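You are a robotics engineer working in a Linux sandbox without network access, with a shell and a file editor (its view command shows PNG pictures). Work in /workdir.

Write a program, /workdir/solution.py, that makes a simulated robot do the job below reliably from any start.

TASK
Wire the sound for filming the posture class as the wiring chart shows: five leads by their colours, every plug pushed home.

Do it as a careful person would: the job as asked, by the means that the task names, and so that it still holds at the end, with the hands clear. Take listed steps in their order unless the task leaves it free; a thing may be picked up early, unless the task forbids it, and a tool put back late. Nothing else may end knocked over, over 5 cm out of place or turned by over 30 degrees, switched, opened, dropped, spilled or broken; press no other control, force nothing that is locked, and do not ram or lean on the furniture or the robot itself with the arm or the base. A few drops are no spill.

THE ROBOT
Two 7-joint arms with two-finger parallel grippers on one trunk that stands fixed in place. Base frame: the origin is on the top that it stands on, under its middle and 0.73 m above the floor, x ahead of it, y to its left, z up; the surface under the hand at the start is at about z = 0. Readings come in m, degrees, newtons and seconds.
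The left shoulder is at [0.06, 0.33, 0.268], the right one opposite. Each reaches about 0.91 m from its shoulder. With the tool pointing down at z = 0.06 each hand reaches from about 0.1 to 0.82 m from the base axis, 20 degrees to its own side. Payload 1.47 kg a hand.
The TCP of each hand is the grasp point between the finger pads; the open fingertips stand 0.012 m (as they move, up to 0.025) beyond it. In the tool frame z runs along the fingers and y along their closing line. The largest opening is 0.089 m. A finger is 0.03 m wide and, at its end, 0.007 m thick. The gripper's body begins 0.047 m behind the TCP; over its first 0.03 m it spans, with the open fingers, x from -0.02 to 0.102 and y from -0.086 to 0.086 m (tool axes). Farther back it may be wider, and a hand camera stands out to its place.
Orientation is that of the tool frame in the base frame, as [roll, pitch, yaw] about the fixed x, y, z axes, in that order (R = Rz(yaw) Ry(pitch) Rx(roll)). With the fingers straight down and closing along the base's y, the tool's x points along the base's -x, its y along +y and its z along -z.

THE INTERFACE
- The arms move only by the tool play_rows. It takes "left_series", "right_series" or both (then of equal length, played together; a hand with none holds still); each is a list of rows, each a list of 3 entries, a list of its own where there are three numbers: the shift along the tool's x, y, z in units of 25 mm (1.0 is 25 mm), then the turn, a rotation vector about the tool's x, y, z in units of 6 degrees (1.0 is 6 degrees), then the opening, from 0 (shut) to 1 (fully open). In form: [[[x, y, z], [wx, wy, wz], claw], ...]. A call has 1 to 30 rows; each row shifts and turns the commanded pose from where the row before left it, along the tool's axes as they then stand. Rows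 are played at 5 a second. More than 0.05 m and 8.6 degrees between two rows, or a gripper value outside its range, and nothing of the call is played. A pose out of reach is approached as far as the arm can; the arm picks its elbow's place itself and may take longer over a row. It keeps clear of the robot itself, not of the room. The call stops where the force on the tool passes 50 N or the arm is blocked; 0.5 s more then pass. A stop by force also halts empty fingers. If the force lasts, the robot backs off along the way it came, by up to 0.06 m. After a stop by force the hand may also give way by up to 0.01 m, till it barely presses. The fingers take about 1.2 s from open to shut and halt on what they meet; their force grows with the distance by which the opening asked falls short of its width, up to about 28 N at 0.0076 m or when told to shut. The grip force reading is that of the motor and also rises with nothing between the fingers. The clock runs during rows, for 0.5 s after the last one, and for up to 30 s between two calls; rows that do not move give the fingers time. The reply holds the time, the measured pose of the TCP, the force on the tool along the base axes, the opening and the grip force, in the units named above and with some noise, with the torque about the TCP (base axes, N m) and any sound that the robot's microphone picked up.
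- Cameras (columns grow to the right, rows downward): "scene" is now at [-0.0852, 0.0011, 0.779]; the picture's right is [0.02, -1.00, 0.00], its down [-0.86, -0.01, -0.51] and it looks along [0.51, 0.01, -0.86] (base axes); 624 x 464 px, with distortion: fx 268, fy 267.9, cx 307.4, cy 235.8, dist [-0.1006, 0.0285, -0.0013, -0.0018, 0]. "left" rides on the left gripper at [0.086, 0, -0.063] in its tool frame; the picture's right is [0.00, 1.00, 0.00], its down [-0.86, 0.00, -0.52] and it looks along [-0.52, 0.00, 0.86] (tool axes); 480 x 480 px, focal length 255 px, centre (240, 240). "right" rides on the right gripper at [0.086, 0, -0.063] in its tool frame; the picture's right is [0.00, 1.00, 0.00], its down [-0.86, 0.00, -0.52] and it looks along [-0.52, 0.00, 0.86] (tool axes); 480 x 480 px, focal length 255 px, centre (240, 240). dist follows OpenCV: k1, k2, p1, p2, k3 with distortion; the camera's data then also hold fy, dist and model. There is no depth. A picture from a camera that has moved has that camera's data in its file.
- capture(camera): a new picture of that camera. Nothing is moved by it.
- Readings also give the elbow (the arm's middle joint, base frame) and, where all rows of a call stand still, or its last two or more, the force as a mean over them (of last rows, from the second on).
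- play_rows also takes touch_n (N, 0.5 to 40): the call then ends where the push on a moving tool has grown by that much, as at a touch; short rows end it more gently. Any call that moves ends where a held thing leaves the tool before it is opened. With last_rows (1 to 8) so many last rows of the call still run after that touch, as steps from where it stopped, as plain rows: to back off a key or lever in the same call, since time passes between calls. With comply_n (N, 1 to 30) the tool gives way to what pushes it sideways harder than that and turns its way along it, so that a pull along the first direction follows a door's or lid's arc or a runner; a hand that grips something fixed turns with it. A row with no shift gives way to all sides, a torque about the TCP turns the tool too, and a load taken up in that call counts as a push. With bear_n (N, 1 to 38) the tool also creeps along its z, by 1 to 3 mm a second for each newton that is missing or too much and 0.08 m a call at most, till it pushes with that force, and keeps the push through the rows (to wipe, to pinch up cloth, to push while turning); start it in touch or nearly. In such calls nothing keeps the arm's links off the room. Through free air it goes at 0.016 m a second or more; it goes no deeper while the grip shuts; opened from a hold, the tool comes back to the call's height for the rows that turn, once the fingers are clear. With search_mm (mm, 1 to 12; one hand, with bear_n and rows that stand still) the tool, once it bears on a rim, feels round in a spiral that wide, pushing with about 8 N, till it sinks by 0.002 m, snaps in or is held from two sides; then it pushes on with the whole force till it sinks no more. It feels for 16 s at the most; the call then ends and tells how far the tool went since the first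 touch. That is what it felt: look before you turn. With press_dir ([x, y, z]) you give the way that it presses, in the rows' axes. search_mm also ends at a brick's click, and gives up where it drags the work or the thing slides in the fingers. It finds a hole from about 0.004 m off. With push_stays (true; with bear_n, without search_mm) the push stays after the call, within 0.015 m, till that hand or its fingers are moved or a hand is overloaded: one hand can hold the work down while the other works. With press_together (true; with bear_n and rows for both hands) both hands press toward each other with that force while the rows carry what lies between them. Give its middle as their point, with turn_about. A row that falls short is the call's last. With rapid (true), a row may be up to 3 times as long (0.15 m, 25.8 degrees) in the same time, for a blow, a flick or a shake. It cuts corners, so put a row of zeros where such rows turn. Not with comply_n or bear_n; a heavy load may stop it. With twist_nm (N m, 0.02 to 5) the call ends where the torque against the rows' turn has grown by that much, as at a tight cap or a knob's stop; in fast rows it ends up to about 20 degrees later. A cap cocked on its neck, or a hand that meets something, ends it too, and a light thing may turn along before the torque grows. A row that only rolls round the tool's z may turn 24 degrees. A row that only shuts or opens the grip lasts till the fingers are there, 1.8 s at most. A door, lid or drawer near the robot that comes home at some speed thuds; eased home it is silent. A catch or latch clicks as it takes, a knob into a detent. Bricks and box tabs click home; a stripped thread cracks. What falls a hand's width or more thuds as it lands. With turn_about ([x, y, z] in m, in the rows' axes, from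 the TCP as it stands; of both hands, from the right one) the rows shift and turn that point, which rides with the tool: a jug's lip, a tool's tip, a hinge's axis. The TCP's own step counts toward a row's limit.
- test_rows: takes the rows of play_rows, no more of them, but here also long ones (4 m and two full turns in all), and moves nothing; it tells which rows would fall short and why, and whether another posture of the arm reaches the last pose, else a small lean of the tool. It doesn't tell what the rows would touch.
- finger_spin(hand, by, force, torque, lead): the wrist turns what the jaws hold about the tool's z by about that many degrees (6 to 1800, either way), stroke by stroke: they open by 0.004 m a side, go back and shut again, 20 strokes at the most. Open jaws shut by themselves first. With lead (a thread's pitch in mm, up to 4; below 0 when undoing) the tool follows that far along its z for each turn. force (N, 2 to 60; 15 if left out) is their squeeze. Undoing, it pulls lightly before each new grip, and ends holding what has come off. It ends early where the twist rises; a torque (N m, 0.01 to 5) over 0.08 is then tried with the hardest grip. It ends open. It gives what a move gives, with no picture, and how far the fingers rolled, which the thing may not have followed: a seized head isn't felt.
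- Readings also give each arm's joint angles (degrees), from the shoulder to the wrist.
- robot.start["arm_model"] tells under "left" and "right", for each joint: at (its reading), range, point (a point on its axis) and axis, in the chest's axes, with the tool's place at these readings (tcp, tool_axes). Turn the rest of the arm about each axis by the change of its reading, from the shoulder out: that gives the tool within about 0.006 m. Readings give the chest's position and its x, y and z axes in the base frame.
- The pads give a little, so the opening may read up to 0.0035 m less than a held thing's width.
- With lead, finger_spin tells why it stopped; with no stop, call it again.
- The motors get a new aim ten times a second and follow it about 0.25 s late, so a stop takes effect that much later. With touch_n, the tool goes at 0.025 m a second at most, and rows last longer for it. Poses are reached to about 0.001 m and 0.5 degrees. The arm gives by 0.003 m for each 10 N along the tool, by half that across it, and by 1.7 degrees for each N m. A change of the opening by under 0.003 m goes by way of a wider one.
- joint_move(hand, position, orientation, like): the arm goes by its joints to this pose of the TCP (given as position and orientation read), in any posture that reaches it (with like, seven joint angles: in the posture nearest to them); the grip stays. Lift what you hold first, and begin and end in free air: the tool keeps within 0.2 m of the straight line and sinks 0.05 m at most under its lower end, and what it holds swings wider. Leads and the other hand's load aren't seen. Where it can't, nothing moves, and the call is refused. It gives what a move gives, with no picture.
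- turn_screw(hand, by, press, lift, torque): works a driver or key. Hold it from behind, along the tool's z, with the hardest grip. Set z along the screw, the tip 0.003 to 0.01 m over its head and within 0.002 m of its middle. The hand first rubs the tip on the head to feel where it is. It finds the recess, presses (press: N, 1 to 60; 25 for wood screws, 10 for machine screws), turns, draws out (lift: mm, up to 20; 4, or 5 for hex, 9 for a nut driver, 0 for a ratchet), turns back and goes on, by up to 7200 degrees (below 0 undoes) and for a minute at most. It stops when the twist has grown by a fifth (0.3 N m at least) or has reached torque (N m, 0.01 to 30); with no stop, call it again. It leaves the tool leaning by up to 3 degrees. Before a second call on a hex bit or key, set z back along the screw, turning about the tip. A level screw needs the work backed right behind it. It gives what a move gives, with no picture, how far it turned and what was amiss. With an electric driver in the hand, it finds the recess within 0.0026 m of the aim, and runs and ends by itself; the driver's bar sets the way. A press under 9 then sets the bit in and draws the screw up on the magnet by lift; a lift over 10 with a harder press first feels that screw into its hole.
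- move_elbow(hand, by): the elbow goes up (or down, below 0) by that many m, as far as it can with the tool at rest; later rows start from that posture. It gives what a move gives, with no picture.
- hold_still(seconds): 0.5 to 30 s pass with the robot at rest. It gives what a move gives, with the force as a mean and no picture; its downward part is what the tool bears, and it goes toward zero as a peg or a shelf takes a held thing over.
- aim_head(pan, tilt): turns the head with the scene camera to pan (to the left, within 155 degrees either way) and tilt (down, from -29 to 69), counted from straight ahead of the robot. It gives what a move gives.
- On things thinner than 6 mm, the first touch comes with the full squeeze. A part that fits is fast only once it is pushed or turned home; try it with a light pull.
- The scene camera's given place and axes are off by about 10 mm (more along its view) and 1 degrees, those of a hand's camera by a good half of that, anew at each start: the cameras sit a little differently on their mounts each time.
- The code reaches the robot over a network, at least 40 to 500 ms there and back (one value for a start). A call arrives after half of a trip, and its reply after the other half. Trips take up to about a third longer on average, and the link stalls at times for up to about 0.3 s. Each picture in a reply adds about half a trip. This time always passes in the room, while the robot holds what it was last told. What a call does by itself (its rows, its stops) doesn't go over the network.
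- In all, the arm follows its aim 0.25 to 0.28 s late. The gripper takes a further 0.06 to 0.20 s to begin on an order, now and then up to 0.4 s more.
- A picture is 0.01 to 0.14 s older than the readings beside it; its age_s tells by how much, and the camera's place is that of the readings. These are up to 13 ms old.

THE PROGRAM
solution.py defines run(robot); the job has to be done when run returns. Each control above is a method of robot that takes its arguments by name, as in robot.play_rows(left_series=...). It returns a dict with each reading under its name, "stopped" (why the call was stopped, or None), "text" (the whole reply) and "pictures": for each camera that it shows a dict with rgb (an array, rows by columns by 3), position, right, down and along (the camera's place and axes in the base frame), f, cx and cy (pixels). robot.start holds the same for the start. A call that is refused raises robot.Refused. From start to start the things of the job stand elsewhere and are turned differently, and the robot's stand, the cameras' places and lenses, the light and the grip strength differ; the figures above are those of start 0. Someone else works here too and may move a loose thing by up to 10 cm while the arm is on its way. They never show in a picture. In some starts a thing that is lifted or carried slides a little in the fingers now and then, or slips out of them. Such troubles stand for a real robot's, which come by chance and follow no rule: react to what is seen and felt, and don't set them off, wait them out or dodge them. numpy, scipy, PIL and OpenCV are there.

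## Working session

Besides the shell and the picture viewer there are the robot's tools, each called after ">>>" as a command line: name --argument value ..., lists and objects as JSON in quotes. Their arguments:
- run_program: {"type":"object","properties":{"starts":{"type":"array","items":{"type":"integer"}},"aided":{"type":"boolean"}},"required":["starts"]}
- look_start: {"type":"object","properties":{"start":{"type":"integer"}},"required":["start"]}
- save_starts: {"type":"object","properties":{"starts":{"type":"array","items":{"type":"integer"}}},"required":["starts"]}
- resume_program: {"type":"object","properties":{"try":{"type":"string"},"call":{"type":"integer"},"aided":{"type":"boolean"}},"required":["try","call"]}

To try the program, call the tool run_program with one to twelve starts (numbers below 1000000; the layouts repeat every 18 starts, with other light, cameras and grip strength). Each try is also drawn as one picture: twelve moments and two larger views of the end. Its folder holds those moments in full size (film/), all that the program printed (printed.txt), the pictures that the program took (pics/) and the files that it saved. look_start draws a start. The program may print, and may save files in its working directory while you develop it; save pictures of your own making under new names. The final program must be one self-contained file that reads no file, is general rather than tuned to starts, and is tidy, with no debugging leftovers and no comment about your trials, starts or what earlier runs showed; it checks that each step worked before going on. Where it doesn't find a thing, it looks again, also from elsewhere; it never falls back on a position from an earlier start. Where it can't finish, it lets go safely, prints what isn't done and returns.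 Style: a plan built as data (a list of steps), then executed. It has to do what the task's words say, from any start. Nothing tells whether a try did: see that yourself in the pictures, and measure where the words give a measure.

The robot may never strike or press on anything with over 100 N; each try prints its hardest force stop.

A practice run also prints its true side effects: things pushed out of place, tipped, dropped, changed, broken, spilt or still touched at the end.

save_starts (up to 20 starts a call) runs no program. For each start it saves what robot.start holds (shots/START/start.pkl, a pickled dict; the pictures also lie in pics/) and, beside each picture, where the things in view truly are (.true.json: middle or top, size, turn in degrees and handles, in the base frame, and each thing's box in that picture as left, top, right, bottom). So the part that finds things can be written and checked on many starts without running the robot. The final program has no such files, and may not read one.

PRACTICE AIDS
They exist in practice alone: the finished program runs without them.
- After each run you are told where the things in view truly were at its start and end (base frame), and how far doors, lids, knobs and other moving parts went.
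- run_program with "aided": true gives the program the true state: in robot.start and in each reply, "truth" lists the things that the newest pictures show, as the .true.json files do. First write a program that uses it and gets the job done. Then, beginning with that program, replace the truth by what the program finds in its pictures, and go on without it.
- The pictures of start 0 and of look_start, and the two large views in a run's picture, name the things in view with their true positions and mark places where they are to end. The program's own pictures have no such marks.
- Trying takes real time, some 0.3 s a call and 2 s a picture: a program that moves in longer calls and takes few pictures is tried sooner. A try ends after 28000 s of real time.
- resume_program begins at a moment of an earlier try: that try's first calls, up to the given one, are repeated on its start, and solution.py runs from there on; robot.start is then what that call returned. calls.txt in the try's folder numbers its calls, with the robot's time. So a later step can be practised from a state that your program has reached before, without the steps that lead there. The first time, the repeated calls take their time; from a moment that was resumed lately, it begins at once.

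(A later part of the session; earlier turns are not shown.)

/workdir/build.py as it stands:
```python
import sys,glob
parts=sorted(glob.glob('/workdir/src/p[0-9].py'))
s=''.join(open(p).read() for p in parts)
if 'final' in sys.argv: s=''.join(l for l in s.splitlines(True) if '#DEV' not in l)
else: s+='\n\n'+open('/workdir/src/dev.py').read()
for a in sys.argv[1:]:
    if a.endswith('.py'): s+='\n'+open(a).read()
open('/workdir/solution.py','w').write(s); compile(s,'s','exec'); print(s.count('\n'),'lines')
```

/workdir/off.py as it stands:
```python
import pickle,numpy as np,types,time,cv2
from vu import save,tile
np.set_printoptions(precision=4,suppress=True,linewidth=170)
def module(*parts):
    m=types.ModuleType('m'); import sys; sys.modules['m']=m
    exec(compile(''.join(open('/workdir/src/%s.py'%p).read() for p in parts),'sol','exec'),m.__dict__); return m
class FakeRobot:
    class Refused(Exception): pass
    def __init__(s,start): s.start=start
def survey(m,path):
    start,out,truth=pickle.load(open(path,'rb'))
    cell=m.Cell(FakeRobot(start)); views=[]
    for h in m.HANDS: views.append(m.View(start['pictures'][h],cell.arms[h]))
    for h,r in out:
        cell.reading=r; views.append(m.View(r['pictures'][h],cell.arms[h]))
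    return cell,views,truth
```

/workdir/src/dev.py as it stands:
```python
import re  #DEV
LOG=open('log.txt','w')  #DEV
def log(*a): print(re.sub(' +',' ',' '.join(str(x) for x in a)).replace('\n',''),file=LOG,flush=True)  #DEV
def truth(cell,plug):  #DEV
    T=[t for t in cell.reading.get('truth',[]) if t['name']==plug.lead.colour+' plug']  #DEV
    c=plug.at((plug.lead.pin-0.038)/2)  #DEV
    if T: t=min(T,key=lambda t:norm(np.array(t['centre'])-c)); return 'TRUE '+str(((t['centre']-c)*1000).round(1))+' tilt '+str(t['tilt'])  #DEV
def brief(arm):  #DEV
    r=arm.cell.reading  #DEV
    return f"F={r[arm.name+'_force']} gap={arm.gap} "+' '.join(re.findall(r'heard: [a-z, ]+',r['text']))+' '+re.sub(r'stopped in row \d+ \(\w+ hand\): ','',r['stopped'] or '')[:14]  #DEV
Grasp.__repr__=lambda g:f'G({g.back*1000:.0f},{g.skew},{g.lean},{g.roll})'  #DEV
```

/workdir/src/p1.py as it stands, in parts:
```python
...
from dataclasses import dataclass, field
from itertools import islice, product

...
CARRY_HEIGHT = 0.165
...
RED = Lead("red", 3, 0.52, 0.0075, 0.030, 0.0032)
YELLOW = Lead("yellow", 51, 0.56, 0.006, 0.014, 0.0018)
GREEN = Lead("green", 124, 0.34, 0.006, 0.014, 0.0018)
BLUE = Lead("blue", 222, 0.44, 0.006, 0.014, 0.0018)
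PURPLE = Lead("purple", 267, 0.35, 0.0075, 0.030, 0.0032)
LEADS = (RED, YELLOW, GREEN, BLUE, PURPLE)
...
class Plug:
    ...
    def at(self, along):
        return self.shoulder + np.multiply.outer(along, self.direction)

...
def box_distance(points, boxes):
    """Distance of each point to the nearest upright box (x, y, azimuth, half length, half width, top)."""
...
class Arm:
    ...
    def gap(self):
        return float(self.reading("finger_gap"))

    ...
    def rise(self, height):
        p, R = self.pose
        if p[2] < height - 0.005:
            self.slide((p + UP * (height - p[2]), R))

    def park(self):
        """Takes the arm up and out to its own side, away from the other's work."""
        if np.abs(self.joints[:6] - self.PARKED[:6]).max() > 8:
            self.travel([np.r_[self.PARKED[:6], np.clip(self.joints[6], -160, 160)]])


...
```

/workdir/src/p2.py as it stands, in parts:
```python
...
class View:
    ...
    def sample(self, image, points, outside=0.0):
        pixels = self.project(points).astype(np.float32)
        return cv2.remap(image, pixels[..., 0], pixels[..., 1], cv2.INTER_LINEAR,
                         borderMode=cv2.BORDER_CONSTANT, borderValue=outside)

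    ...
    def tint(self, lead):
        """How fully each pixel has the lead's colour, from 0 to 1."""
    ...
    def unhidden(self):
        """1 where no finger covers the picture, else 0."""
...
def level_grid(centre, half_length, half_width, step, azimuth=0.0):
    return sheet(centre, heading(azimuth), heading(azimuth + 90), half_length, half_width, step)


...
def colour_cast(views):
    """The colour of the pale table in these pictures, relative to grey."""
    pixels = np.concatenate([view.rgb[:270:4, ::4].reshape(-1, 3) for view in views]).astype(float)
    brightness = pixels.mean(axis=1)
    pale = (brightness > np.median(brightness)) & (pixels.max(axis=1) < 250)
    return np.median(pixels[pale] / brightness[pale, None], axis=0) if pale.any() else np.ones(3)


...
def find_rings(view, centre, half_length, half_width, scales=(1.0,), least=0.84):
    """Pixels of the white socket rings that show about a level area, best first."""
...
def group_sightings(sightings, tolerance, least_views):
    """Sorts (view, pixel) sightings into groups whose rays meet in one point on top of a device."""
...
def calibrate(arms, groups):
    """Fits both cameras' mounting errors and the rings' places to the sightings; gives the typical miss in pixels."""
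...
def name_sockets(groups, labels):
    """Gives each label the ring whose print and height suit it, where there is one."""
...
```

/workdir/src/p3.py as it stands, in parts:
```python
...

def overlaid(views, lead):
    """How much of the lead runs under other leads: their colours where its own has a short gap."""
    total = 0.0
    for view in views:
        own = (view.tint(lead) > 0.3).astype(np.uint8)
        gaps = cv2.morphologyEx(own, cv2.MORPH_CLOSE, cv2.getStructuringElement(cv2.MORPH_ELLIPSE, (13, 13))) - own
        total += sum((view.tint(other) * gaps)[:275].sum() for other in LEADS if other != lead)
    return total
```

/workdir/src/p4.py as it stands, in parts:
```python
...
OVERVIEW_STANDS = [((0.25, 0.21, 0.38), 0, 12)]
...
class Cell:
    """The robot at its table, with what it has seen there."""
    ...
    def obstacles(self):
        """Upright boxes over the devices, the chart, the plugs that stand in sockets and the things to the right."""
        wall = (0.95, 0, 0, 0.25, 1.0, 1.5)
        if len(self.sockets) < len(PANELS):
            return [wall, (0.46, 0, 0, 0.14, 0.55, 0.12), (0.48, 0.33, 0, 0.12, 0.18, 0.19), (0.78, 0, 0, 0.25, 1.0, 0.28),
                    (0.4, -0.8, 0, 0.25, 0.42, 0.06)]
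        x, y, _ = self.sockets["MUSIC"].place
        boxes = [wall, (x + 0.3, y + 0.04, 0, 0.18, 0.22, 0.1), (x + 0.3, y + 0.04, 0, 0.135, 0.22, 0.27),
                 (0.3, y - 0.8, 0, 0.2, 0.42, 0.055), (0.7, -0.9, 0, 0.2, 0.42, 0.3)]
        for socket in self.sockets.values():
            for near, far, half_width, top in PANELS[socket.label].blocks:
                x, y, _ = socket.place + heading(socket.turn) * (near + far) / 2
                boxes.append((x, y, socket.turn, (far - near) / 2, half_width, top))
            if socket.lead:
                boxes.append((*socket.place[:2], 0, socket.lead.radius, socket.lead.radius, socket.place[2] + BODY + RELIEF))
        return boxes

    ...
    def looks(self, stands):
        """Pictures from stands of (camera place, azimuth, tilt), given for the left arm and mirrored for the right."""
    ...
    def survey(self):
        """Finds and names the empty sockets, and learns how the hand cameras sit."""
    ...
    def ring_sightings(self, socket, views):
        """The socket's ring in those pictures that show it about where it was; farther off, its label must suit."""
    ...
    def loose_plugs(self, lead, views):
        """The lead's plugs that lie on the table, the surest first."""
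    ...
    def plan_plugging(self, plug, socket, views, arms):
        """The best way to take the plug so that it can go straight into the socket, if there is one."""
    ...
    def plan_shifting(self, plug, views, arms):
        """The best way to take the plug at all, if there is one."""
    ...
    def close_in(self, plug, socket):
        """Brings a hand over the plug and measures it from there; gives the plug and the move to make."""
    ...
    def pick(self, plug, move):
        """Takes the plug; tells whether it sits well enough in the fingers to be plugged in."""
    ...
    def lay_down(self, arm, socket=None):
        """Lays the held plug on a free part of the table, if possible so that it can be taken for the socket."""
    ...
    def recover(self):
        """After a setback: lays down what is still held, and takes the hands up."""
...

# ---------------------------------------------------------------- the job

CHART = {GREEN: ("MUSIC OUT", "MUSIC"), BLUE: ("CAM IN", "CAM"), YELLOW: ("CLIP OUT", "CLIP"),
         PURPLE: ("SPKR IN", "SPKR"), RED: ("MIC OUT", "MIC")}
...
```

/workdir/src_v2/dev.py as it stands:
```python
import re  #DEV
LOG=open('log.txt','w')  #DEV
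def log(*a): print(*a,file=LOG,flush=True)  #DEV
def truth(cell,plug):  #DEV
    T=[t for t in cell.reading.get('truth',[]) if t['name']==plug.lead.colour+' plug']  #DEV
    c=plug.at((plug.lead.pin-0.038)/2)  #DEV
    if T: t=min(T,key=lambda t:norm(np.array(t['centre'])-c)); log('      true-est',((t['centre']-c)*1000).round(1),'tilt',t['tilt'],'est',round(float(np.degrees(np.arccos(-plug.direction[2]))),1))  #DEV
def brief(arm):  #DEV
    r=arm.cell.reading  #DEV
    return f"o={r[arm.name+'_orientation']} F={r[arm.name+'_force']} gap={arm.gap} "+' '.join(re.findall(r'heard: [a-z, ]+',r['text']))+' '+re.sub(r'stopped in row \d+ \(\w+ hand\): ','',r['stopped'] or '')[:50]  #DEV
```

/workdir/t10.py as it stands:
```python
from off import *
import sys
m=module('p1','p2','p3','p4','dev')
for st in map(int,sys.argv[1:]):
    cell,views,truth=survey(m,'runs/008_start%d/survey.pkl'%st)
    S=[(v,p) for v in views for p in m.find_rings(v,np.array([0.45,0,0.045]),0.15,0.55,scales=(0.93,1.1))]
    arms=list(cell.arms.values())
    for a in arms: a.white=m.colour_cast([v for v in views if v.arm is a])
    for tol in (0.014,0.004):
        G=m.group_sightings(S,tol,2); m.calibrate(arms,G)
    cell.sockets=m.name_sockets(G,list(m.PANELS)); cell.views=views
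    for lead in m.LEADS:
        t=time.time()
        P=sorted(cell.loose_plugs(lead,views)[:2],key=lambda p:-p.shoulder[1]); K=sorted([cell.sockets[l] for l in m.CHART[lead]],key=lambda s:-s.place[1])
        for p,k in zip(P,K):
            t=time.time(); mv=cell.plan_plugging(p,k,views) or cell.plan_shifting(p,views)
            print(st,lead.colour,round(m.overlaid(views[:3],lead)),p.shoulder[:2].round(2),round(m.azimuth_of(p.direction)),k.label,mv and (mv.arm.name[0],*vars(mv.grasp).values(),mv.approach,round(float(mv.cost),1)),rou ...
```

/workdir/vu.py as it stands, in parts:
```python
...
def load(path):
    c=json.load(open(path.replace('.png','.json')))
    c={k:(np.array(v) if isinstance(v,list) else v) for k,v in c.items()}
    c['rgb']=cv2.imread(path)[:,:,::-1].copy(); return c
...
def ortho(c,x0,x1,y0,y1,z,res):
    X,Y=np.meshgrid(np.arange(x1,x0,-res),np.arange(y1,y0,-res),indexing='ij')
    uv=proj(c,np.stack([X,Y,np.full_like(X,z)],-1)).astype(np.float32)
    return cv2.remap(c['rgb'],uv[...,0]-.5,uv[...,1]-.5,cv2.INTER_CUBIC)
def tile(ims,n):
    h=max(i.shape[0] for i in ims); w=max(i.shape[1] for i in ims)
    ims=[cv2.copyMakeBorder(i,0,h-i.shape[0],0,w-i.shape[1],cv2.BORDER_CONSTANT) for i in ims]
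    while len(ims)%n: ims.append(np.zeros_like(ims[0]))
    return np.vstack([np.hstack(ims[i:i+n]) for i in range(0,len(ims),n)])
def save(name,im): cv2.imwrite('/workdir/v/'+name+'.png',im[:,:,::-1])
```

```bash
cd /workdir; python3 - <<'E'
s=open('t10.py').read()
s=s.replace("mv=cell.plan_plugging(p,k,views) or cell.plan_shifting(p,views)","mv=cell.plan_plugging(p,k,views,arms) or cell.plan_shifting(p,views,arms)")
s=s.replace("print(st,lead.colour,round(m.overlaid(views[:3],lead)),","print(st,lead.colour,").replace("*vars(mv.grasp).values(),","mv.grasp,")
open('t10.py','w').write(s)
E
(timeout 500 python3 t10.py 0 5 > v/o1.txt 2>&1 &  timeout 500 python3 t10.py 13 1 > v/o2.txt 2>&1; wait); cat v/o1.txt v/o2.txt | tail -42
```

```text
0 red [0.27 0.27] 80 MIC OUT ('l', G(22,0,50,0), -45, 15.4) 0.9
0 red [ 0.19 -0.34] -100 MIC ('r', G(22,0,50,0), -15, 12.9) 0.3
0 yellow [0.23 0.36] 80 CLIP OUT ('l', G(22,0,50,0), 30, 17.8) 0.3
0 yellow [ 0.12 -0.13] -100 CLIP ('r', G(22,-10,50,0), -15, 12.7) 0.4
0 green [0.36 0.13] 90 MUSIC OUT ('l', G(22,-30,50,0), 45, 17.7) 0.2
0 green [ 0.36 -0.34] -90 MUSIC ('l', G(22,10,50,0), 0, 13.2) 0.5
0 blue [0.32 0.15] 70 CAM ('r', G(22,10,50,0), -15, 17.3) 0.4
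0 blue [ 0.28 -0.3 ] -90 CAM IN ('l', G(22,-10,50,0), -15, 14.4) 0.5
0 purple [0.3  0.36] 90 SPKR ('r', G(22,0,50,0), 0, 13.4) 0.4
0 purple [ 0.32 -0.18] -90 SPKR IN ('r', G(22,0,50,0), 45, 10.8) 0.4
5 red [0.25 0.27] 90 MIC OUT ('r', G(22,0,50,0), 30, 13.0) 0.9
5 red [ 0.29 -0.34] -80 MIC ('l', G(22,0,50,0), -15, 16.3) 0.7
5 yellow [0.12 0.23] 100 CLIP OUT None 2.8
5 yellow [ 0.21 -0.26] -80 CLIP ('r', G(22,-10,50,0), 0, 15.4) 0.3
5 green [0.36 0.14] 90 MUSIC OUT ('l', G(22,-20,50,0), 45, 14.2) 0.2
5 green [ 0.35 -0.34] -90 MUSIC ('l', G(22,10,50,0), 0, 19.1) 0.5
5 blue [0.25 0.11] 90 CAM ('l', G(22,0,50,0), -15, 13.6) 0.4
5 blue [ 0.24 -0.34] -90 CAM IN ('r', G(22,0,50,0), -30, 16.9) 0.3
5 purple [0.29 0.33] 100 SPKR ('r', G(22,0,50,0), -15, 10.5) 0.4
5 purple [ 0.34 -0.21] -80 SPKR IN ('r', G(22,0,50,0), 45, 11.2) 0.3
13 red [0.29 0.25] 90 MIC OUT ('r', G(22,0,50,0), 30, 11.8) 1.0
13 red [ 0.29 -0.36] -90 MIC ('r', G(22,-10,50,0), -30, 21.0) 0.5
13 yellow [0.23 0.18] 80 CLIP OUT ('l', G(22,0,50,0), 45, 13.0) 0.4
13 yellow [ 0.17 -0.32] -100 CLIP ('r', G(22,0,50,0), -15, 13.1) 0.3
13 green [0.37 0.12] 90 MUSIC OUT ('r', G(22,-10,50,0), -15, 14.0) 0.5
13 green [ 0.35 -0.36] -90 MUSIC ('l', G(22,10,50,0), -15, 14.7) 0.5
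13 blue [0.18 0.09] 110 CAM ('l', G(22,10,50,0), -15, 11.1) 0.4
13 blue [ 0.24 -0.36] -90 CAM IN ('r', G(22,0,50,0), -30, 18.1) 0.3
13 purple [0.31 0.11] 90 SPKR ('l', G(22,0,50,0), -15, 12.6) 0.5
13 purple [ 0.25 -0.43] -90 SPKR IN ('r', G(14,180,25,0), None, 3.4) 3.4
1 red [0.28 0.22] 80 MIC OUT ('l', G(22,-10,50,0), 45, 15.7) 0.8
1 red [ 0.25 -0.39] -90 MIC ('r', G(22,-10,50,0), 0, 17.8) 0.3
1 yellow [0.3  0.35] 70 CLIP OUT ('l', G(22,0,50,0), 45, 19.7) 0.5
1 yellow [ 0.17 -0.13] -100 CLIP ('r', G(22,0,50,0), 0, 9.6) 0.5
1 green [0.35 0.14] 90 MUSIC OUT ('r', G(22,-10,50,0), 0, 14.1) 0.4
1 green [ 0.36 -0.33] -90 MUSIC ('l', G(22,0,50,0), 0, 10.4) 0.5
1 blue [0.09 0.09] 140 CAM ('l', G(22,0,50,0), -15, 11.3) 0.4
1 blue [ 0.23 -0.32] -90 CAM IN ('r', G(22,0,50,0), -30, 16.1) 0.3
1 purple [0.33 0.24] 90 SPKR ('r', G(22,0,50,0), -15, 10.3) 0.4
1 purple [ 0.31 -0.31] -90 SPKR IN ('r', G(22,0,50,0), 45, 11.5) 0.3
```

```bash
cd /workdir; python3 build.py
```

```text
1422 lines
```

>>> run_program --starts '[0]' --aided true

```text
start 0: the program ran to its end; ended at 849 s after 551 calls; force stops 0; side effects: none; picture: runs/017_start0/film.png
truly, at the start (base frame, m): red lead middle [0.231, -0.038, 0.003]; red plug middle [0.273, 0.26, 0.007], turned -11.0 degrees; red plug middle [0.193, -0.337, 0.007], turned 171.0 degrees; yellow lead middle [0.179, 0.111, 0.003]; yellow plug middle [0.231, 0.344, 0.006], turned 3.0 degrees; yellow plug middle [0.127, -0.122, 0.006], turned -5.0 degrees; green lead middle [0.365, -0.107, 0.003]; green plug middle [0.362, 0.118, 0.006], turned 4.0 degrees; green plug middle [0.366, -0.33, 0.006], turned 176.0 degrees; blue lead middle [0.278, -0.074, 0.003]; blue plug middle [0.307, 0.136, 0.009],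 turned 4.0 degrees; blue plug middle [0.284, -0.287, 0.006], turned -179.0 degrees; purple lead middle [0.309, 0.09, 0.003]; purple plug middle [0.301, 0.357, 0.008], turned 179.0 degrees; purple plug middle [0.317, -0.177, 0.008], turned 166.0 degrees; video camera middle [0.436, -0.179, 0.058], turned -93.0 degrees
truly, at the end (base frame, m): red lead middle [0.354, 0.168, 0.061]; red plug middle [0.384, 0.341, 0.046], turned -37.0 degrees; red plug middle [0.415, 0.028, 0.052], turned -158.0 degrees; yellow lead middle [0.481, 0.126, 0.131]; yellow plug middle [0.425, 0.243, 0.05], turned 26.0 degrees; yellow plug middle [0.415, 0.066, 0.061], turned 88.0 degrees; green lead middle [0.378, 0.099, 0.059]; green plug middle [0.424, 0.152, 0.044], turned 57.0 degrees; green plug middle [0.415, -0.009, 0.061], turned -113.0 degrees; blue lead middle [0.468, -0.129, 0.137]; blue plug middle [0.415, -0.086, 0.06], turned 46.0 degrees; blue plug middle [0.405, -0.177, 0.042], turned 161.0 degrees; purple lead middle [0.447, -0.139, 0.115]; purple plug middle [0.415, -0.048, 0.052], turned -20.0 degrees; purple plug middle [0.465, -0.297, 0.074], turned -131.0 degrees; video camera middle [0.436, -0.179, 0.058], turned -93.0 degrees
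home 10 not: [] t 848.7
```

```bash
cd /workdir; mkdir -p src_v3; cp src/p?.py src_v3/; grep -v "^ push" runs/017_start0/log.txt | cut -c1-150 | head -120
```

```text
stand (0.33, 0.25, 0.34) the right arm has no clear way
[array([ 3.7, -2. , 3.4, -0.1, 0.2, 0.4]), array([ 0.9, -0.3, 0.1, 0.4, -0.2, -0.2])]
== green MUSIC OUT t 46.1
move [0.363 0.131 0.006] 90 left G(22,-30,50,0) 45 17.7 [ 63. 12. -3. 130. -42. 75. 146.]
close 0.98 0.006 [-1. -1. -0.] TRUE [-0.4 0.4 0. ] tilt 90
then G(22,-30,50,0) 45 17.5 2
close 0.97 0.007 [ 0. -0. -0.] TRUE [-0.6 0.7 0. ] tilt 90
shut 0.0117 [-0.2 0.8 -0.2] TRUE [5.4 0.7 0. ] tilt 90
before 45 [ 87. -4. -27. 137. -45. 67. -49.] F=[-1.4, -0.3, -0.5] gap=0.0117 
hover slid 1.8 side -2.7 ring [0.3 0.4 0. ] TRUE [ 0. 0.3 -0.3] tilt 3 F=[-0.4, 0.5, -0.3] gap=0.0117 
 tap [ 0. 0. -0.5] [-0.6 0.1 -1.3] 0.35 F=[0.8, -0.1, 0.6] gap=0.0117 the force on t
 tap [ 0.5 0. -0.6] [ 0.9 0. -2.7] 0.92 F=[0.8, 0.1, 0.0] gap=0.0117 the force on t
 try [ 0.5 -0.3 -5.2] F=[-0.4, -0.2, 2.6] gap=0.0117 
DONE MUSIC OUT True TRUE [-0.4 1. -0.5] tilt 0
== green MUSIC t 120.2
move [ 0.343 -0.184 0.006] -80 right G(6,0,50,0) None 4.8 [ 86. 11. -33. 133. -30. 77. 149.]
close 0.95 0.006 [ 1. 2. -0.] TRUE [-0.4 -1.4 0. ] tilt 90
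move [ 0.343 -0.181 0.006] -80 left G(22,0,50,0) 0 11.9 [ 88. 15. -30. 130. 119. 25. -130.]
close 0.96 0.007 [ 0. -3. -0.] TRUE [-0.4 1.6 0. ] tilt 90
then G(22,0,50,0) 0 12.6 1
close 0.97 0.007 [-0. 0. -0.] TRUE [-0.3 1.5 0. ] tilt 90
shut 0.012 [0.5 0.3 0.1] TRUE [-0.3 1.5 0. ] tilt 90
before 0 [ 53. -9. 12. 146. -58. 40. -70.] F=[0.8, 0.5, 0.4] gap=0.012 
hover slid -1.4 side -0.2 ring [-0.6 1.2 0. ] TRUE [-0.2 0.8 -0.4] tilt 1 F=[0.4, 0.0, 0.0] gap=0.012 
 tap [ 0. 0. -0.5] [ 0.9 -0.2 -1.6] 0.43 F=[0.5, -0.5, -0.7] gap=0.012 the force on t
 tap [ 0. 0. -0.7] [-0.1 0.6 -3.2] 0.93 F=[1.1, 0.1, -0.3] gap=0.012 the force on t
 try [-0.2 0.6 -5.1] F=[-1.3, 1.1, 4.3] gap=0.012 
DONE MUSIC True TRUE [0.2 0.3 0.4] tilt 2
== blue CAM IN t 207.3
move [ 0.283 -0.301 0.006] -90 left G(22,-10,50,0) -15 14.2 [ 81. 27. -18. 112. 99. 32. -118.]
close 0.97 0.007 [ 2. 0. -0.] TRUE [-0.3 1.6 0. ] tilt 90
then G(22,0,50,0) -30 15.6 17
close 0.97 0.005 [ 0. 0. -0.] TRUE [-0.5 1.4 0. ] tilt 90
shut 0.0121 [-0.5 0.1 0.1] TRUE [-0.5 1.4 0. ] tilt 90
before -15 [ 55. 10. 16. 125. -63. 40. -76.] F=[1.4, 0.1, -0.8] gap=0.0121 
hover slid -1.4 side -0.5 ring [-2.4 1.8 0. ] TRUE [ 0.3 1. -0.1] tilt 1 F=[0.3, 0.3, 0.4] gap=0.0121 
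 tap [ 0. 0. -0.5] [ 0. -0.4 -1.7] 0.53 F=[-0.7, -0.7, 0.6] gap=0.0121 the force on t
 try [ 0.4 -0.3 -5.5] F=[1.6, -0.5, 2.7] gap=0.0121 
DONE CAM IN True TRUE [ 1.3 -0.2 -1.7] tilt 1
== blue CAM t 276.8
move [0.288 0.112 0.006] 120 right G(6,180,0,0) None 1.3 [ 63. 13. -1. 121. 0. 47. 122.]
close 0.96 0.005 [-2. 0. -0.] TRUE [ 0.3 -2.1 0. ] tilt 90
then G(6,180,0,0) None 1.2 5
close 0.98 0.007 [-0. 0. -0.] TRUE [ 0.7 -2.6 0. ] tilt 90
shut 0.0116 [ 0.7 0.6 -0.2] TRUE [ 1.7 -1.6 0. ] tilt 90
lay [0.261 0.112 0.006] 123 True
== blue CAM t 319.2
move [0.261 0.108 0.006] 130 left G(22,0,50,0) 0 8.1 [ -8. 53. 71. 106. -29. 108. -148.]
close 0.83 0.022 [ 2. 2. -0.] TRUE [-1.1 0.4 0. ] tilt 89
then G(22,10,50,0) 0 10.0 7
close 0.89 0.023 [-1. 0. -0.] TRUE [-0.6 0.1 0. ] tilt 89
shut 0.0118 [-0. 0.4 0. ] TRUE [-2.6 0.1 0. ] tilt 89
before 0 [ 42. 4. 29. 131. -59. 47. -67.] F=[-0.4, -0.1, 0.0] gap=0.0118 
hover slid 1.6 side 1.0 ring [-0.3 1.1 -0. ] TRUE [ 0.1 0.6 -0.2] tilt 3 F=[-0.3, -1.3, -0.1] gap=0.0118 
 tap [ 0. 0. -0.5] [ 0.3 -0.8 -1.9] 0.56 F=[0.3, 0.1, 0.8] gap=0.0118 the force on t
 try [ 0.6 -0.3 -5. ] F=[-2.3, 4.0, 4.6] gap=0.0118 
DONE CAM True TRUE [ 1.1 -0.5 -0.7] tilt 2
== yellow CLIP OUT t 383.9
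move [0.233 0.357 0.006] 80 left G(22,0,50,0) 30 17.8 [ 130. -90. -74. 162. -60. 143. -160.]
close 0.95 0.007 [ 1. -2. 0.] TRUE [-0.8 0.4 -0. ] tilt 90
then G(22,0,50,0) 30 18.2 5
close 0.98 0.007 [ 0. 0. -0.] TRUE [-1. 0. -0.] tilt 90
shut 0.0119 [ 0.2 0.2 -0.3] TRUE [ 0. 0. -0.] tilt 90
before 30 [121. -71. -58. 160. -84. 110. -48.] F=[0.0, 0.1, 0.7] gap=0.0119 
hover slid -1.0 side -0.4 ring [-0. 0.1 0. ] TRUE [-0.9 0.2 -0.7] tilt 0 F=[-0.2, -0.4, -0.2] gap=0.0119 
 tap [ 0. 0. -0.5] [-0.5 -0. -1.7] 0.54 F=[-0.5, -0.2, 0.1] gap=0.0119 the force on t
 try [-0.4 -0.1 -5.5] F=[-0.7, 1.1, 2.4] gap=0.0119 
DONE CLIP OUT True TRUE [ 0.4 -0.2 -0.5] tilt 1
== yellow CLIP t 439.0
move [ 0.154 -0.058 0.006] -140 right G(22,0,50,0) -15 7.3 [ 5. 33. 58. 117. -5. 91. -148.]
close 0.98 0.008 [ 1. -0. 0.] TRUE [-1.6 -1. -0. ] tilt 90
then G(22,0,50,0) -15 7.3 0
close 0.97 0.009 [-0. 0. 0.] TRUE [-1.6 -1.2 -0. ] tilt 90
shut 0.012 [0.6 0.2 0. ] TRUE [-1.6 -1.2 -0. ] tilt 90
before -15 [ 63. 10. 10. 122. -51. 59. -60.] F=[-0.5, 0.3, 0.6] gap=0.012 
hover slid 0.6 side 0.1 ring [2.2 1.4 0. ] TRUE [ 0. -0.4 -1.2] tilt 1 F=[0.1, -0.4, -1.7] gap=0.012 
 tap [ 0. 0. -0.5] [ 0.1 -0.7 -0.2] 0.08 F=[-0.2, 1.3, -0.8] gap=0.012 the force on t
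 tap [-1.7 0.3 -0.1] [-0.8 0.2 -2.9] 0.76 F=[0.6, 0.5, -0.1] gap=0.012 the force on t
 try [-0.9 0.4 -3.5] F=[0.0, -2.2, 4.4] gap=0.012 
 tap [-1. 0.3 -0.3] [-0.9 0.4 -2.1] 0.8 F=[-0.2, 0.6, 0.1] gap=0.012 the force on t
 try [-1. 0.4 -5.3] F=[-0.9, -0.4, 3.3] gap=0.012 
DONE CLIP True TRUE [-1. 0.9 0.4] tilt 2
== purple SPKR IN t 508.4
move [ 0.314 -0.182 0.008] -90 right G(22,0,50,0) 45 10.8 [ 90. 15. -36. 128. -20. 82. 152.]
close 0.94 0.006 [ 2. 4. -0.] TRUE [-0.9 -1.5 0.5] tilt 90
then G(22,0,50,0) 45 10.9 1
close 0.94 0.006 [-0. -0. -0.] TRUE [-0.8 -1.1 0.5] tilt 90
shut 0.0148 [ 1.1 1. -0.2] TRUE [ 0.2 -1.1 0.5] tilt 90
before 45 [ -8. -30. -15. 163. 49. 40. 77.] F=[0.2, 0.6, 0.5] gap=0.0148 
hover slid 0.0 side 0.3 ring [0.6 0. 0. ] TRUE [ 0.3 -0.7 -1.7] tilt 1 F=[0.0, -0.3, -0.5] gap=0.0148 
 tap [ 0. 0. -0.5] [ 0.4 -0.9 -1.7] 0.41 F=[0.2, 0.0, -1.0] gap=0.0148 the force on t
 tap [-1.2 0.3 -0.4] [-1.4 0.1 -0.6] 0.08 F=[-0.1, -0.7, 0.1] gap=0.0148 the force on t
 tap [ 2.5 0.3 -0.3] [ 2.2 0.3 -5.6] 0.98 F=[-0.8, -0.3, 1.2] gap=0.0148 
 try [ 2.6 0.4 -8.3] F=[-0.3, -1.1, 0.3] gap=0.0148 
DONE SPKR IN True TRUE [ 1.5 0.4 -2.2] tilt 1
== purple SPKR t 584.8
move [0.351 0.068 0.008] 100 right G(14,180,25,0) None 1.0 [ 73. 24. -15. 104. -11. 72. 143.]
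close 0.95 0.004 [-1. 1. -0.] TRUE [-0.3 -2.3 0.5] tilt 90
then G(14,180,25,0) None 0.9 2
close 0.93 0.007 [-0. -0. -0.] TRUE [-0.2 -2.1 0.5] tilt 90
shut 0.0145 [-0.7 0. -0.2] TRUE [-0.2 -2.1 0.5] tilt 90
lay [0.311 0.073 0.008] 101 True
== purple SPKR t 628.5
move [0.311 0.072 0.008] 100 right G(22,0,50,0) 0 13.2 [ -43. 11. 87. 146. 84. 30. -133.]
close 0.93 0.007 [-2. -2. -0.] TRUE [0.3 0.7 0.5] tilt 90
then G(22,10,50,0) -15 16.5 17
close 0.95 0.009 [ 0. 0. -0.] TRUE [0.1 0.7 0.5] tilt 90
shut 0.0149 [ 0.5 -0.1 0.3] TRUE [-1.9 0.7 -0.5] tilt 90
before -15 [ -6. -29. 69. 148. -21. 36. -86.] F=[-0.5, 0.4, -0.2] gap=0.0149 
hover slid -0.4 side 3.0 ring [ 1.1 -0.4 0. ] TRUE [ 0.2 -0.1 -1.5] tilt 3 F=[-0.5, -0.4, 0.0] gap=0.0149 
 tap [ 0. 0. -0.5] [-0.1 0.9 -6.1] 0.89 F=[-0.1, 0.7, -0.7] gap=0.0149 
 try [-0.3 0.9 -8.2] F=[-1.2, 0.7, 1.9] gap=0.0149 
DONE SPKR True TRUE [-1.2 -0. -0.7] tilt 1
== red MIC OUT t 698.0
move [0.273 0.265 0.008] 80 left G(22,0,50,0) -45 15.4 [ 78. -7. -22. 151. -34. 80. 158.]
close 0.98 0.004 [ 1. -0. -0.] TRUE [-0.8 -0.5 -0.5] tilt 90
then G(22,0,50,0) -45 15.9 9
close 0.99 0.003 [-0. -0. -0.] TRUE [-0.7 -0.4 -0.5] tilt 90
shut 0.0148 [-0.6 -0.1 0. ] TRUE [-0.7 -0.4 -0.5] tilt 90
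before -45 [-41. -41. -4. 168. 44. 60. 65.] F=[-0.2, -0.2, -0.6] gap=0.0148 
```

View /workdir/runs/017_start0/film.png

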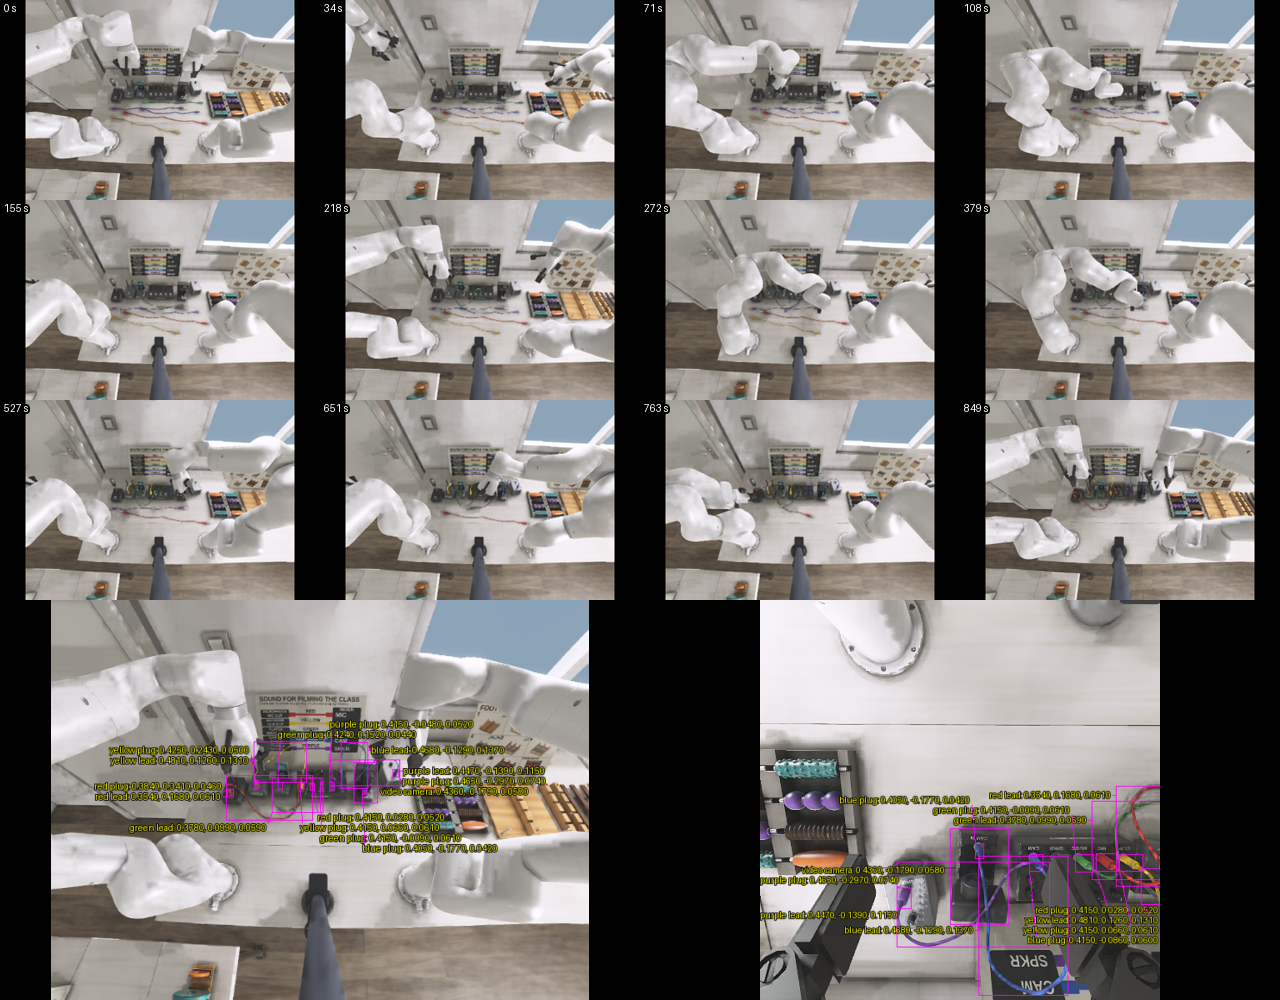

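```bash
cd /workdir; cat > t17.py <<'E'
from off import *
from vu import *
import json
ims=[]
for s in range(18):
    c=load(f'shots/{s}/pics/000_scene.png')
    im=ortho(c,0.05,0.56,-0.52,0.52,0.003,0.0022).copy(); im=(255*(im/255.)**1.0).astype(np.uint8)
    T=json.load(open(f'shots/{s}/pics/000_scene.true.json')); T=T if isinstance(T,list) else T.get('things',T)
    for t in T:
        if 'plug' in t['name']:
            x,y,z=t['centre']; cv2.circle(im,(int((0.52-y)/.0022),int((0.56-x)/.0022)),7,{'r':(255,0,0),'y':(255,200,0),'g':(0,200,0),'b':(0,0,255),'p':(200,0,255)}[t['name'][0]],1)
    cv2.putText(im,str(s),(3,18),0,0.7,(255,0,255),2); ims.append(im)
save('a',tile(ims,4))
E
python3 t17.py
```

```text
(no output)
```

View /workdir/v/a.png

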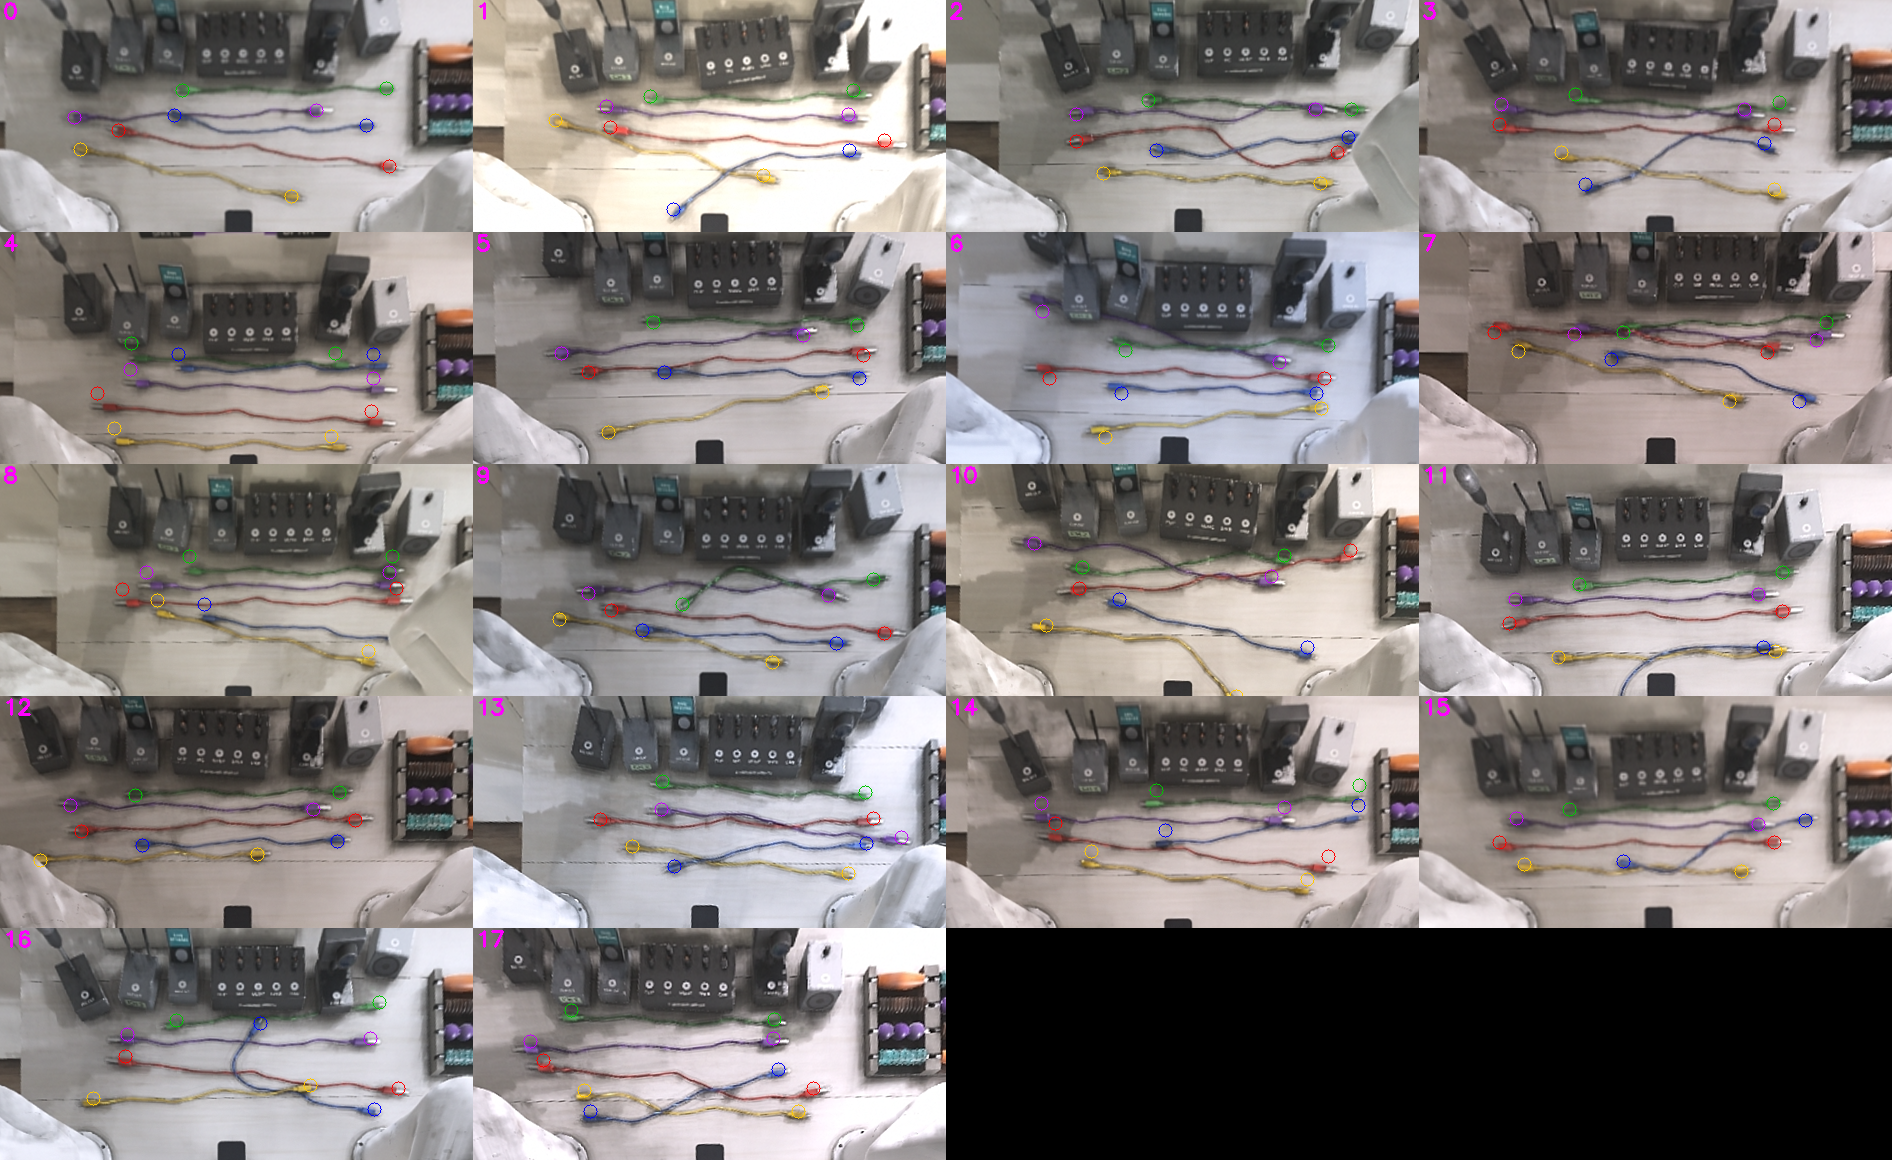

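```bash
cd /workdir; python3 - <<'E'
s=open('src/p3.py').read()
a=s.index("def overlaid")
s=s[:a]+'''def overlaid(views, lead):
    """How much each other lead lies on top of this one: its colour where the lead's own has a short gap."""
    totals = dict.fromkeys(LEADS, 0.0)
    table = level_grid(np.array([0.24, 0, 0.004]), 0.2, 0.46, 0.001)
    for view in views:
        own = (view.sample(view.tint(lead), table) > 0.3).astype(np.uint8)
        gaps = cv2.morphologyEx(own, cv2.MORPH_CLOSE, np.ones((3, 31), np.uint8)) - own
        gaps = gaps * view.sample(view.unhidden(), table)
        for other in LEADS:
            totals[other] += (view.sample(view.tint(other), table) * gaps).sum() * (other != lead) / len(views)
    return totals


'''
open('src/p3.py','w').write(s)
s=open('src/p4.py').read()
a=s.index("\n\n# ---------------------------------------------------------------- the job")
s=s[:a]+'''
    # ------------------------------------------------------------ before and after

    def free_tucked_ends(self):
        """Draws forward the plugs whose cable runs under a device, so that pulling the lead will not drag it."""
        for _ in range(4):
            self.views = self.looks(OVERVIEW_STANDS)
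            tucked = [plug for lead in LEADS for plug in self.loose_plugs(lead, self.views)[:2]
                      if box_distance(plug.at(-np.arange(0.05, 0.12, 0.01)), self.device_boxes()).min() == 0]
            log("tucked", [(plug.lead.colour, plug.shoulder.round(3)) for plug in tucked])  #DEV
            if not tucked:
                return
            plug, move = self.close_in(tucked[0], None)
            self.pick(plug, move)
            self.lay_down(move.arm)

    def top_first(self, leads):
        """The leads in an order in which those on top come first, else as near to the given one as may be."""
        under = {lead: overlaid(self.views, lead) for lead in leads}
        log("overlay", [(a.colour, b.colour, round(v)) for a in leads for b, v in under[a].items() if v > 2])  #DEV
        return min(permutations(leads), key=lambda order: sum(min(under[first][later], 20) + 2 * (leads.index(first) > leads.index(later))
                                                              for first, later in combinations(order, 2)))

    def inspect(self):
        """Looks whether the plugs are still in: a socket whose ring shows is empty again."""
        self.views = self.looks(OVERVIEW_STANDS)
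        for socket in self.sockets.values():
            if socket.lead and self.ring_sightings(socket, self.views):
                log("EMPTY AGAIN", socket.label)  #DEV
                socket.lead, socket.home = None, False

    def withdraw(self):
        for arm in self.arms.values():
            arm.rise(CARRY_HEIGHT)
            arm.park()


# ---------------------------------------------------------------- the job

CHART = {GREEN: ("MUSIC OUT", "MUSIC"), BLUE: ("CAM IN", "CAM"), YELLOW: ("CLIP OUT", "CLIP"),
         PURPLE: ("SPKR IN", "SPKR"), RED: ("MIC OUT", "MIC")}


@dataclass
class Step:
    """A piece of the job: a method of the cell with its arguments, and the socket that it fills, if any."""
    words: str
    action: object
    arguments: tuple = ()
    socket: Socket = None


PREPARING = [Step("find the sockets", Cell.survey), Step("free the ends that are tucked in", Cell.free_tucked_ends)]
FINISHING = [Step("take the hands clear", Cell.withdraw)]


def wiring_plan(cell):
    """The steps still to do, lead by lead; each lead goes into its device first, which keeps the cable off the mixer."""
    steps = [Step(f"plug the {lead.colour} lead into {label}", Cell.connect, (lead, label, partner), cell.sockets[label])
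             for lead in cell.top_first(list(CHART)) for label, partner in permutations(CHART[lead])]
    return [step for step in steps if not step.socket.home] + [Step("look the wiring over", Cell.inspect)]


def execute(cell, plan):
    """Carries out the steps, each with a second try after a setback."""
    for step, attempt in ((step, attempt) for step in plan for attempt in range(2)):
        if attempt == 0 or failed:
            if step.socket and (step.socket.lead or cell.setbacks > 6): failed = False; continue  #DEV
            try:
                step.action(cell, *step.arguments)
                failed = False
            except Setback as setback:
                log("SETBACK", step.words, setback); cell.setbacks += 1  #DEV
                failed = True
                cell.recover()


def run(robot):
    cell = Cell(robot)
    cell.setbacks = 0  #DEV
    for arm in cell.arms.values():
        arm.rise(0.28)
    execute(cell, PREPARING)
    for _ in range(3):
        if not all(socket.lead for socket in cell.sockets.values()):
            execute(cell, wiring_plan(cell))
    execute(cell, FINISHING)
    print("home", sum(s.home for s in cell.sockets.values()), "not:", [s.label for s in cell.sockets.values() if not s.home], "setbacks", cell.setbacks)
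'''
s=s.replace('''        boxes = [wall, (x + 0.3, y + 0.04, 0, 0.18, 0.22, 0.1), (x + 0.3, y + 0.04, 0, 0.135, 0.22, 0.27),
                 (0.3, y - 0.8, 0, 0.2, 0.42, 0.055), (0.7, -0.9, 0, 0.2, 0.42, 0.3)]
        for socket''','''        return [wall, (x + 0.3, y + 0.04, 0, 0.18, 0.22, 0.1), (x + 0.3, y + 0.04, 0, 0.135, 0.22, 0.27),
                (0.3, y - 0.8, 0, 0.2, 0.42, 0.055), (0.7, -0.9, 0, 0.2, 0.42, 0.3)] + self.device_boxes()

    def device_boxes(self):
        boxes = []
        for socket''')
open('src/p4.py','w').write(s)
s=open('src/p1.py').read()
s=s.replace("from itertools import islice, product","from itertools import combinations, islice, permutations, product")
open('src/p1.py','w').write(s)
E
cat > t18.py <<'E'
from off import *
import sys
m=module('p1','p2','p3','p4','dev'); m.log=print
for st in map(int,sys.argv[1:]):
    cell,views,truth=survey(m,'runs/008_start%d/survey.pkl'%st)
    S=[(v,p) for v in views for p in m.find_rings(v,np.array([0.45,0,0.045]),0.15,0.55,scales=(0.93,1.1))]
    arms=list(cell.arms.values())
    for a in arms: a.white=m.colour_cast([v for v in views if v.arm is a])
    for tol in (0.014,0.004):
        G=m.group_sightings(S,tol,2); m.calibrate(arms,G)
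    cell.sockets=m.name_sockets(G,list(m.PANELS)); cell.views=views[:3]
    print(st,[l.colour for l in cell.top_first(list(m.CHART))],[(p.lead.colour,p.shoulder.round(2)) for l in m.LEADS for p in cell.loose_plugs(l,views)[:2] if m.box_distance(p.at(-np.arange(0.05,0.12,0.01)),cell.device_boxes()).min()==0])
E
(python3 t18.py 0 5 6 10 > v/o1.txt 2>&1 &  python3 t18.py 13 1 16 > v/o2.txt 2>&1; wait); cat v/o1.txt v/o2.txt | tail -42; python3 build.py
```

```text
overlay []
0 ['green', 'blue', 'yellow', 'purple', 'red'] []
overlay []
5 ['green', 'blue', 'yellow', 'purple', 'red'] []
overlay [('green', 'blue', 3), ('green', 'purple', 3)]
6 ['blue', 'green', 'yellow', 'purple', 'red'] [('purple', array([0.39, 0.31, 0.01]))]
overlay [('red', 'purple', 3)]
10 ['green', 'blue', 'yellow', 'purple', 'red'] []
overlay [('red', 'purple', 3)]
13 ['green', 'blue', 'yellow', 'purple', 'red'] []
overlay []
1 ['green', 'blue', 'yellow', 'purple', 'red'] []
overlay [('purple', 'blue', 35), ('red', 'blue', 16), ('red', 'purple', 4)]
16 ['green', 'blue', 'yellow', 'purple', 'red'] [('green', array([ 0.4 , -0.33,  0.01]))]
1488 lines
```

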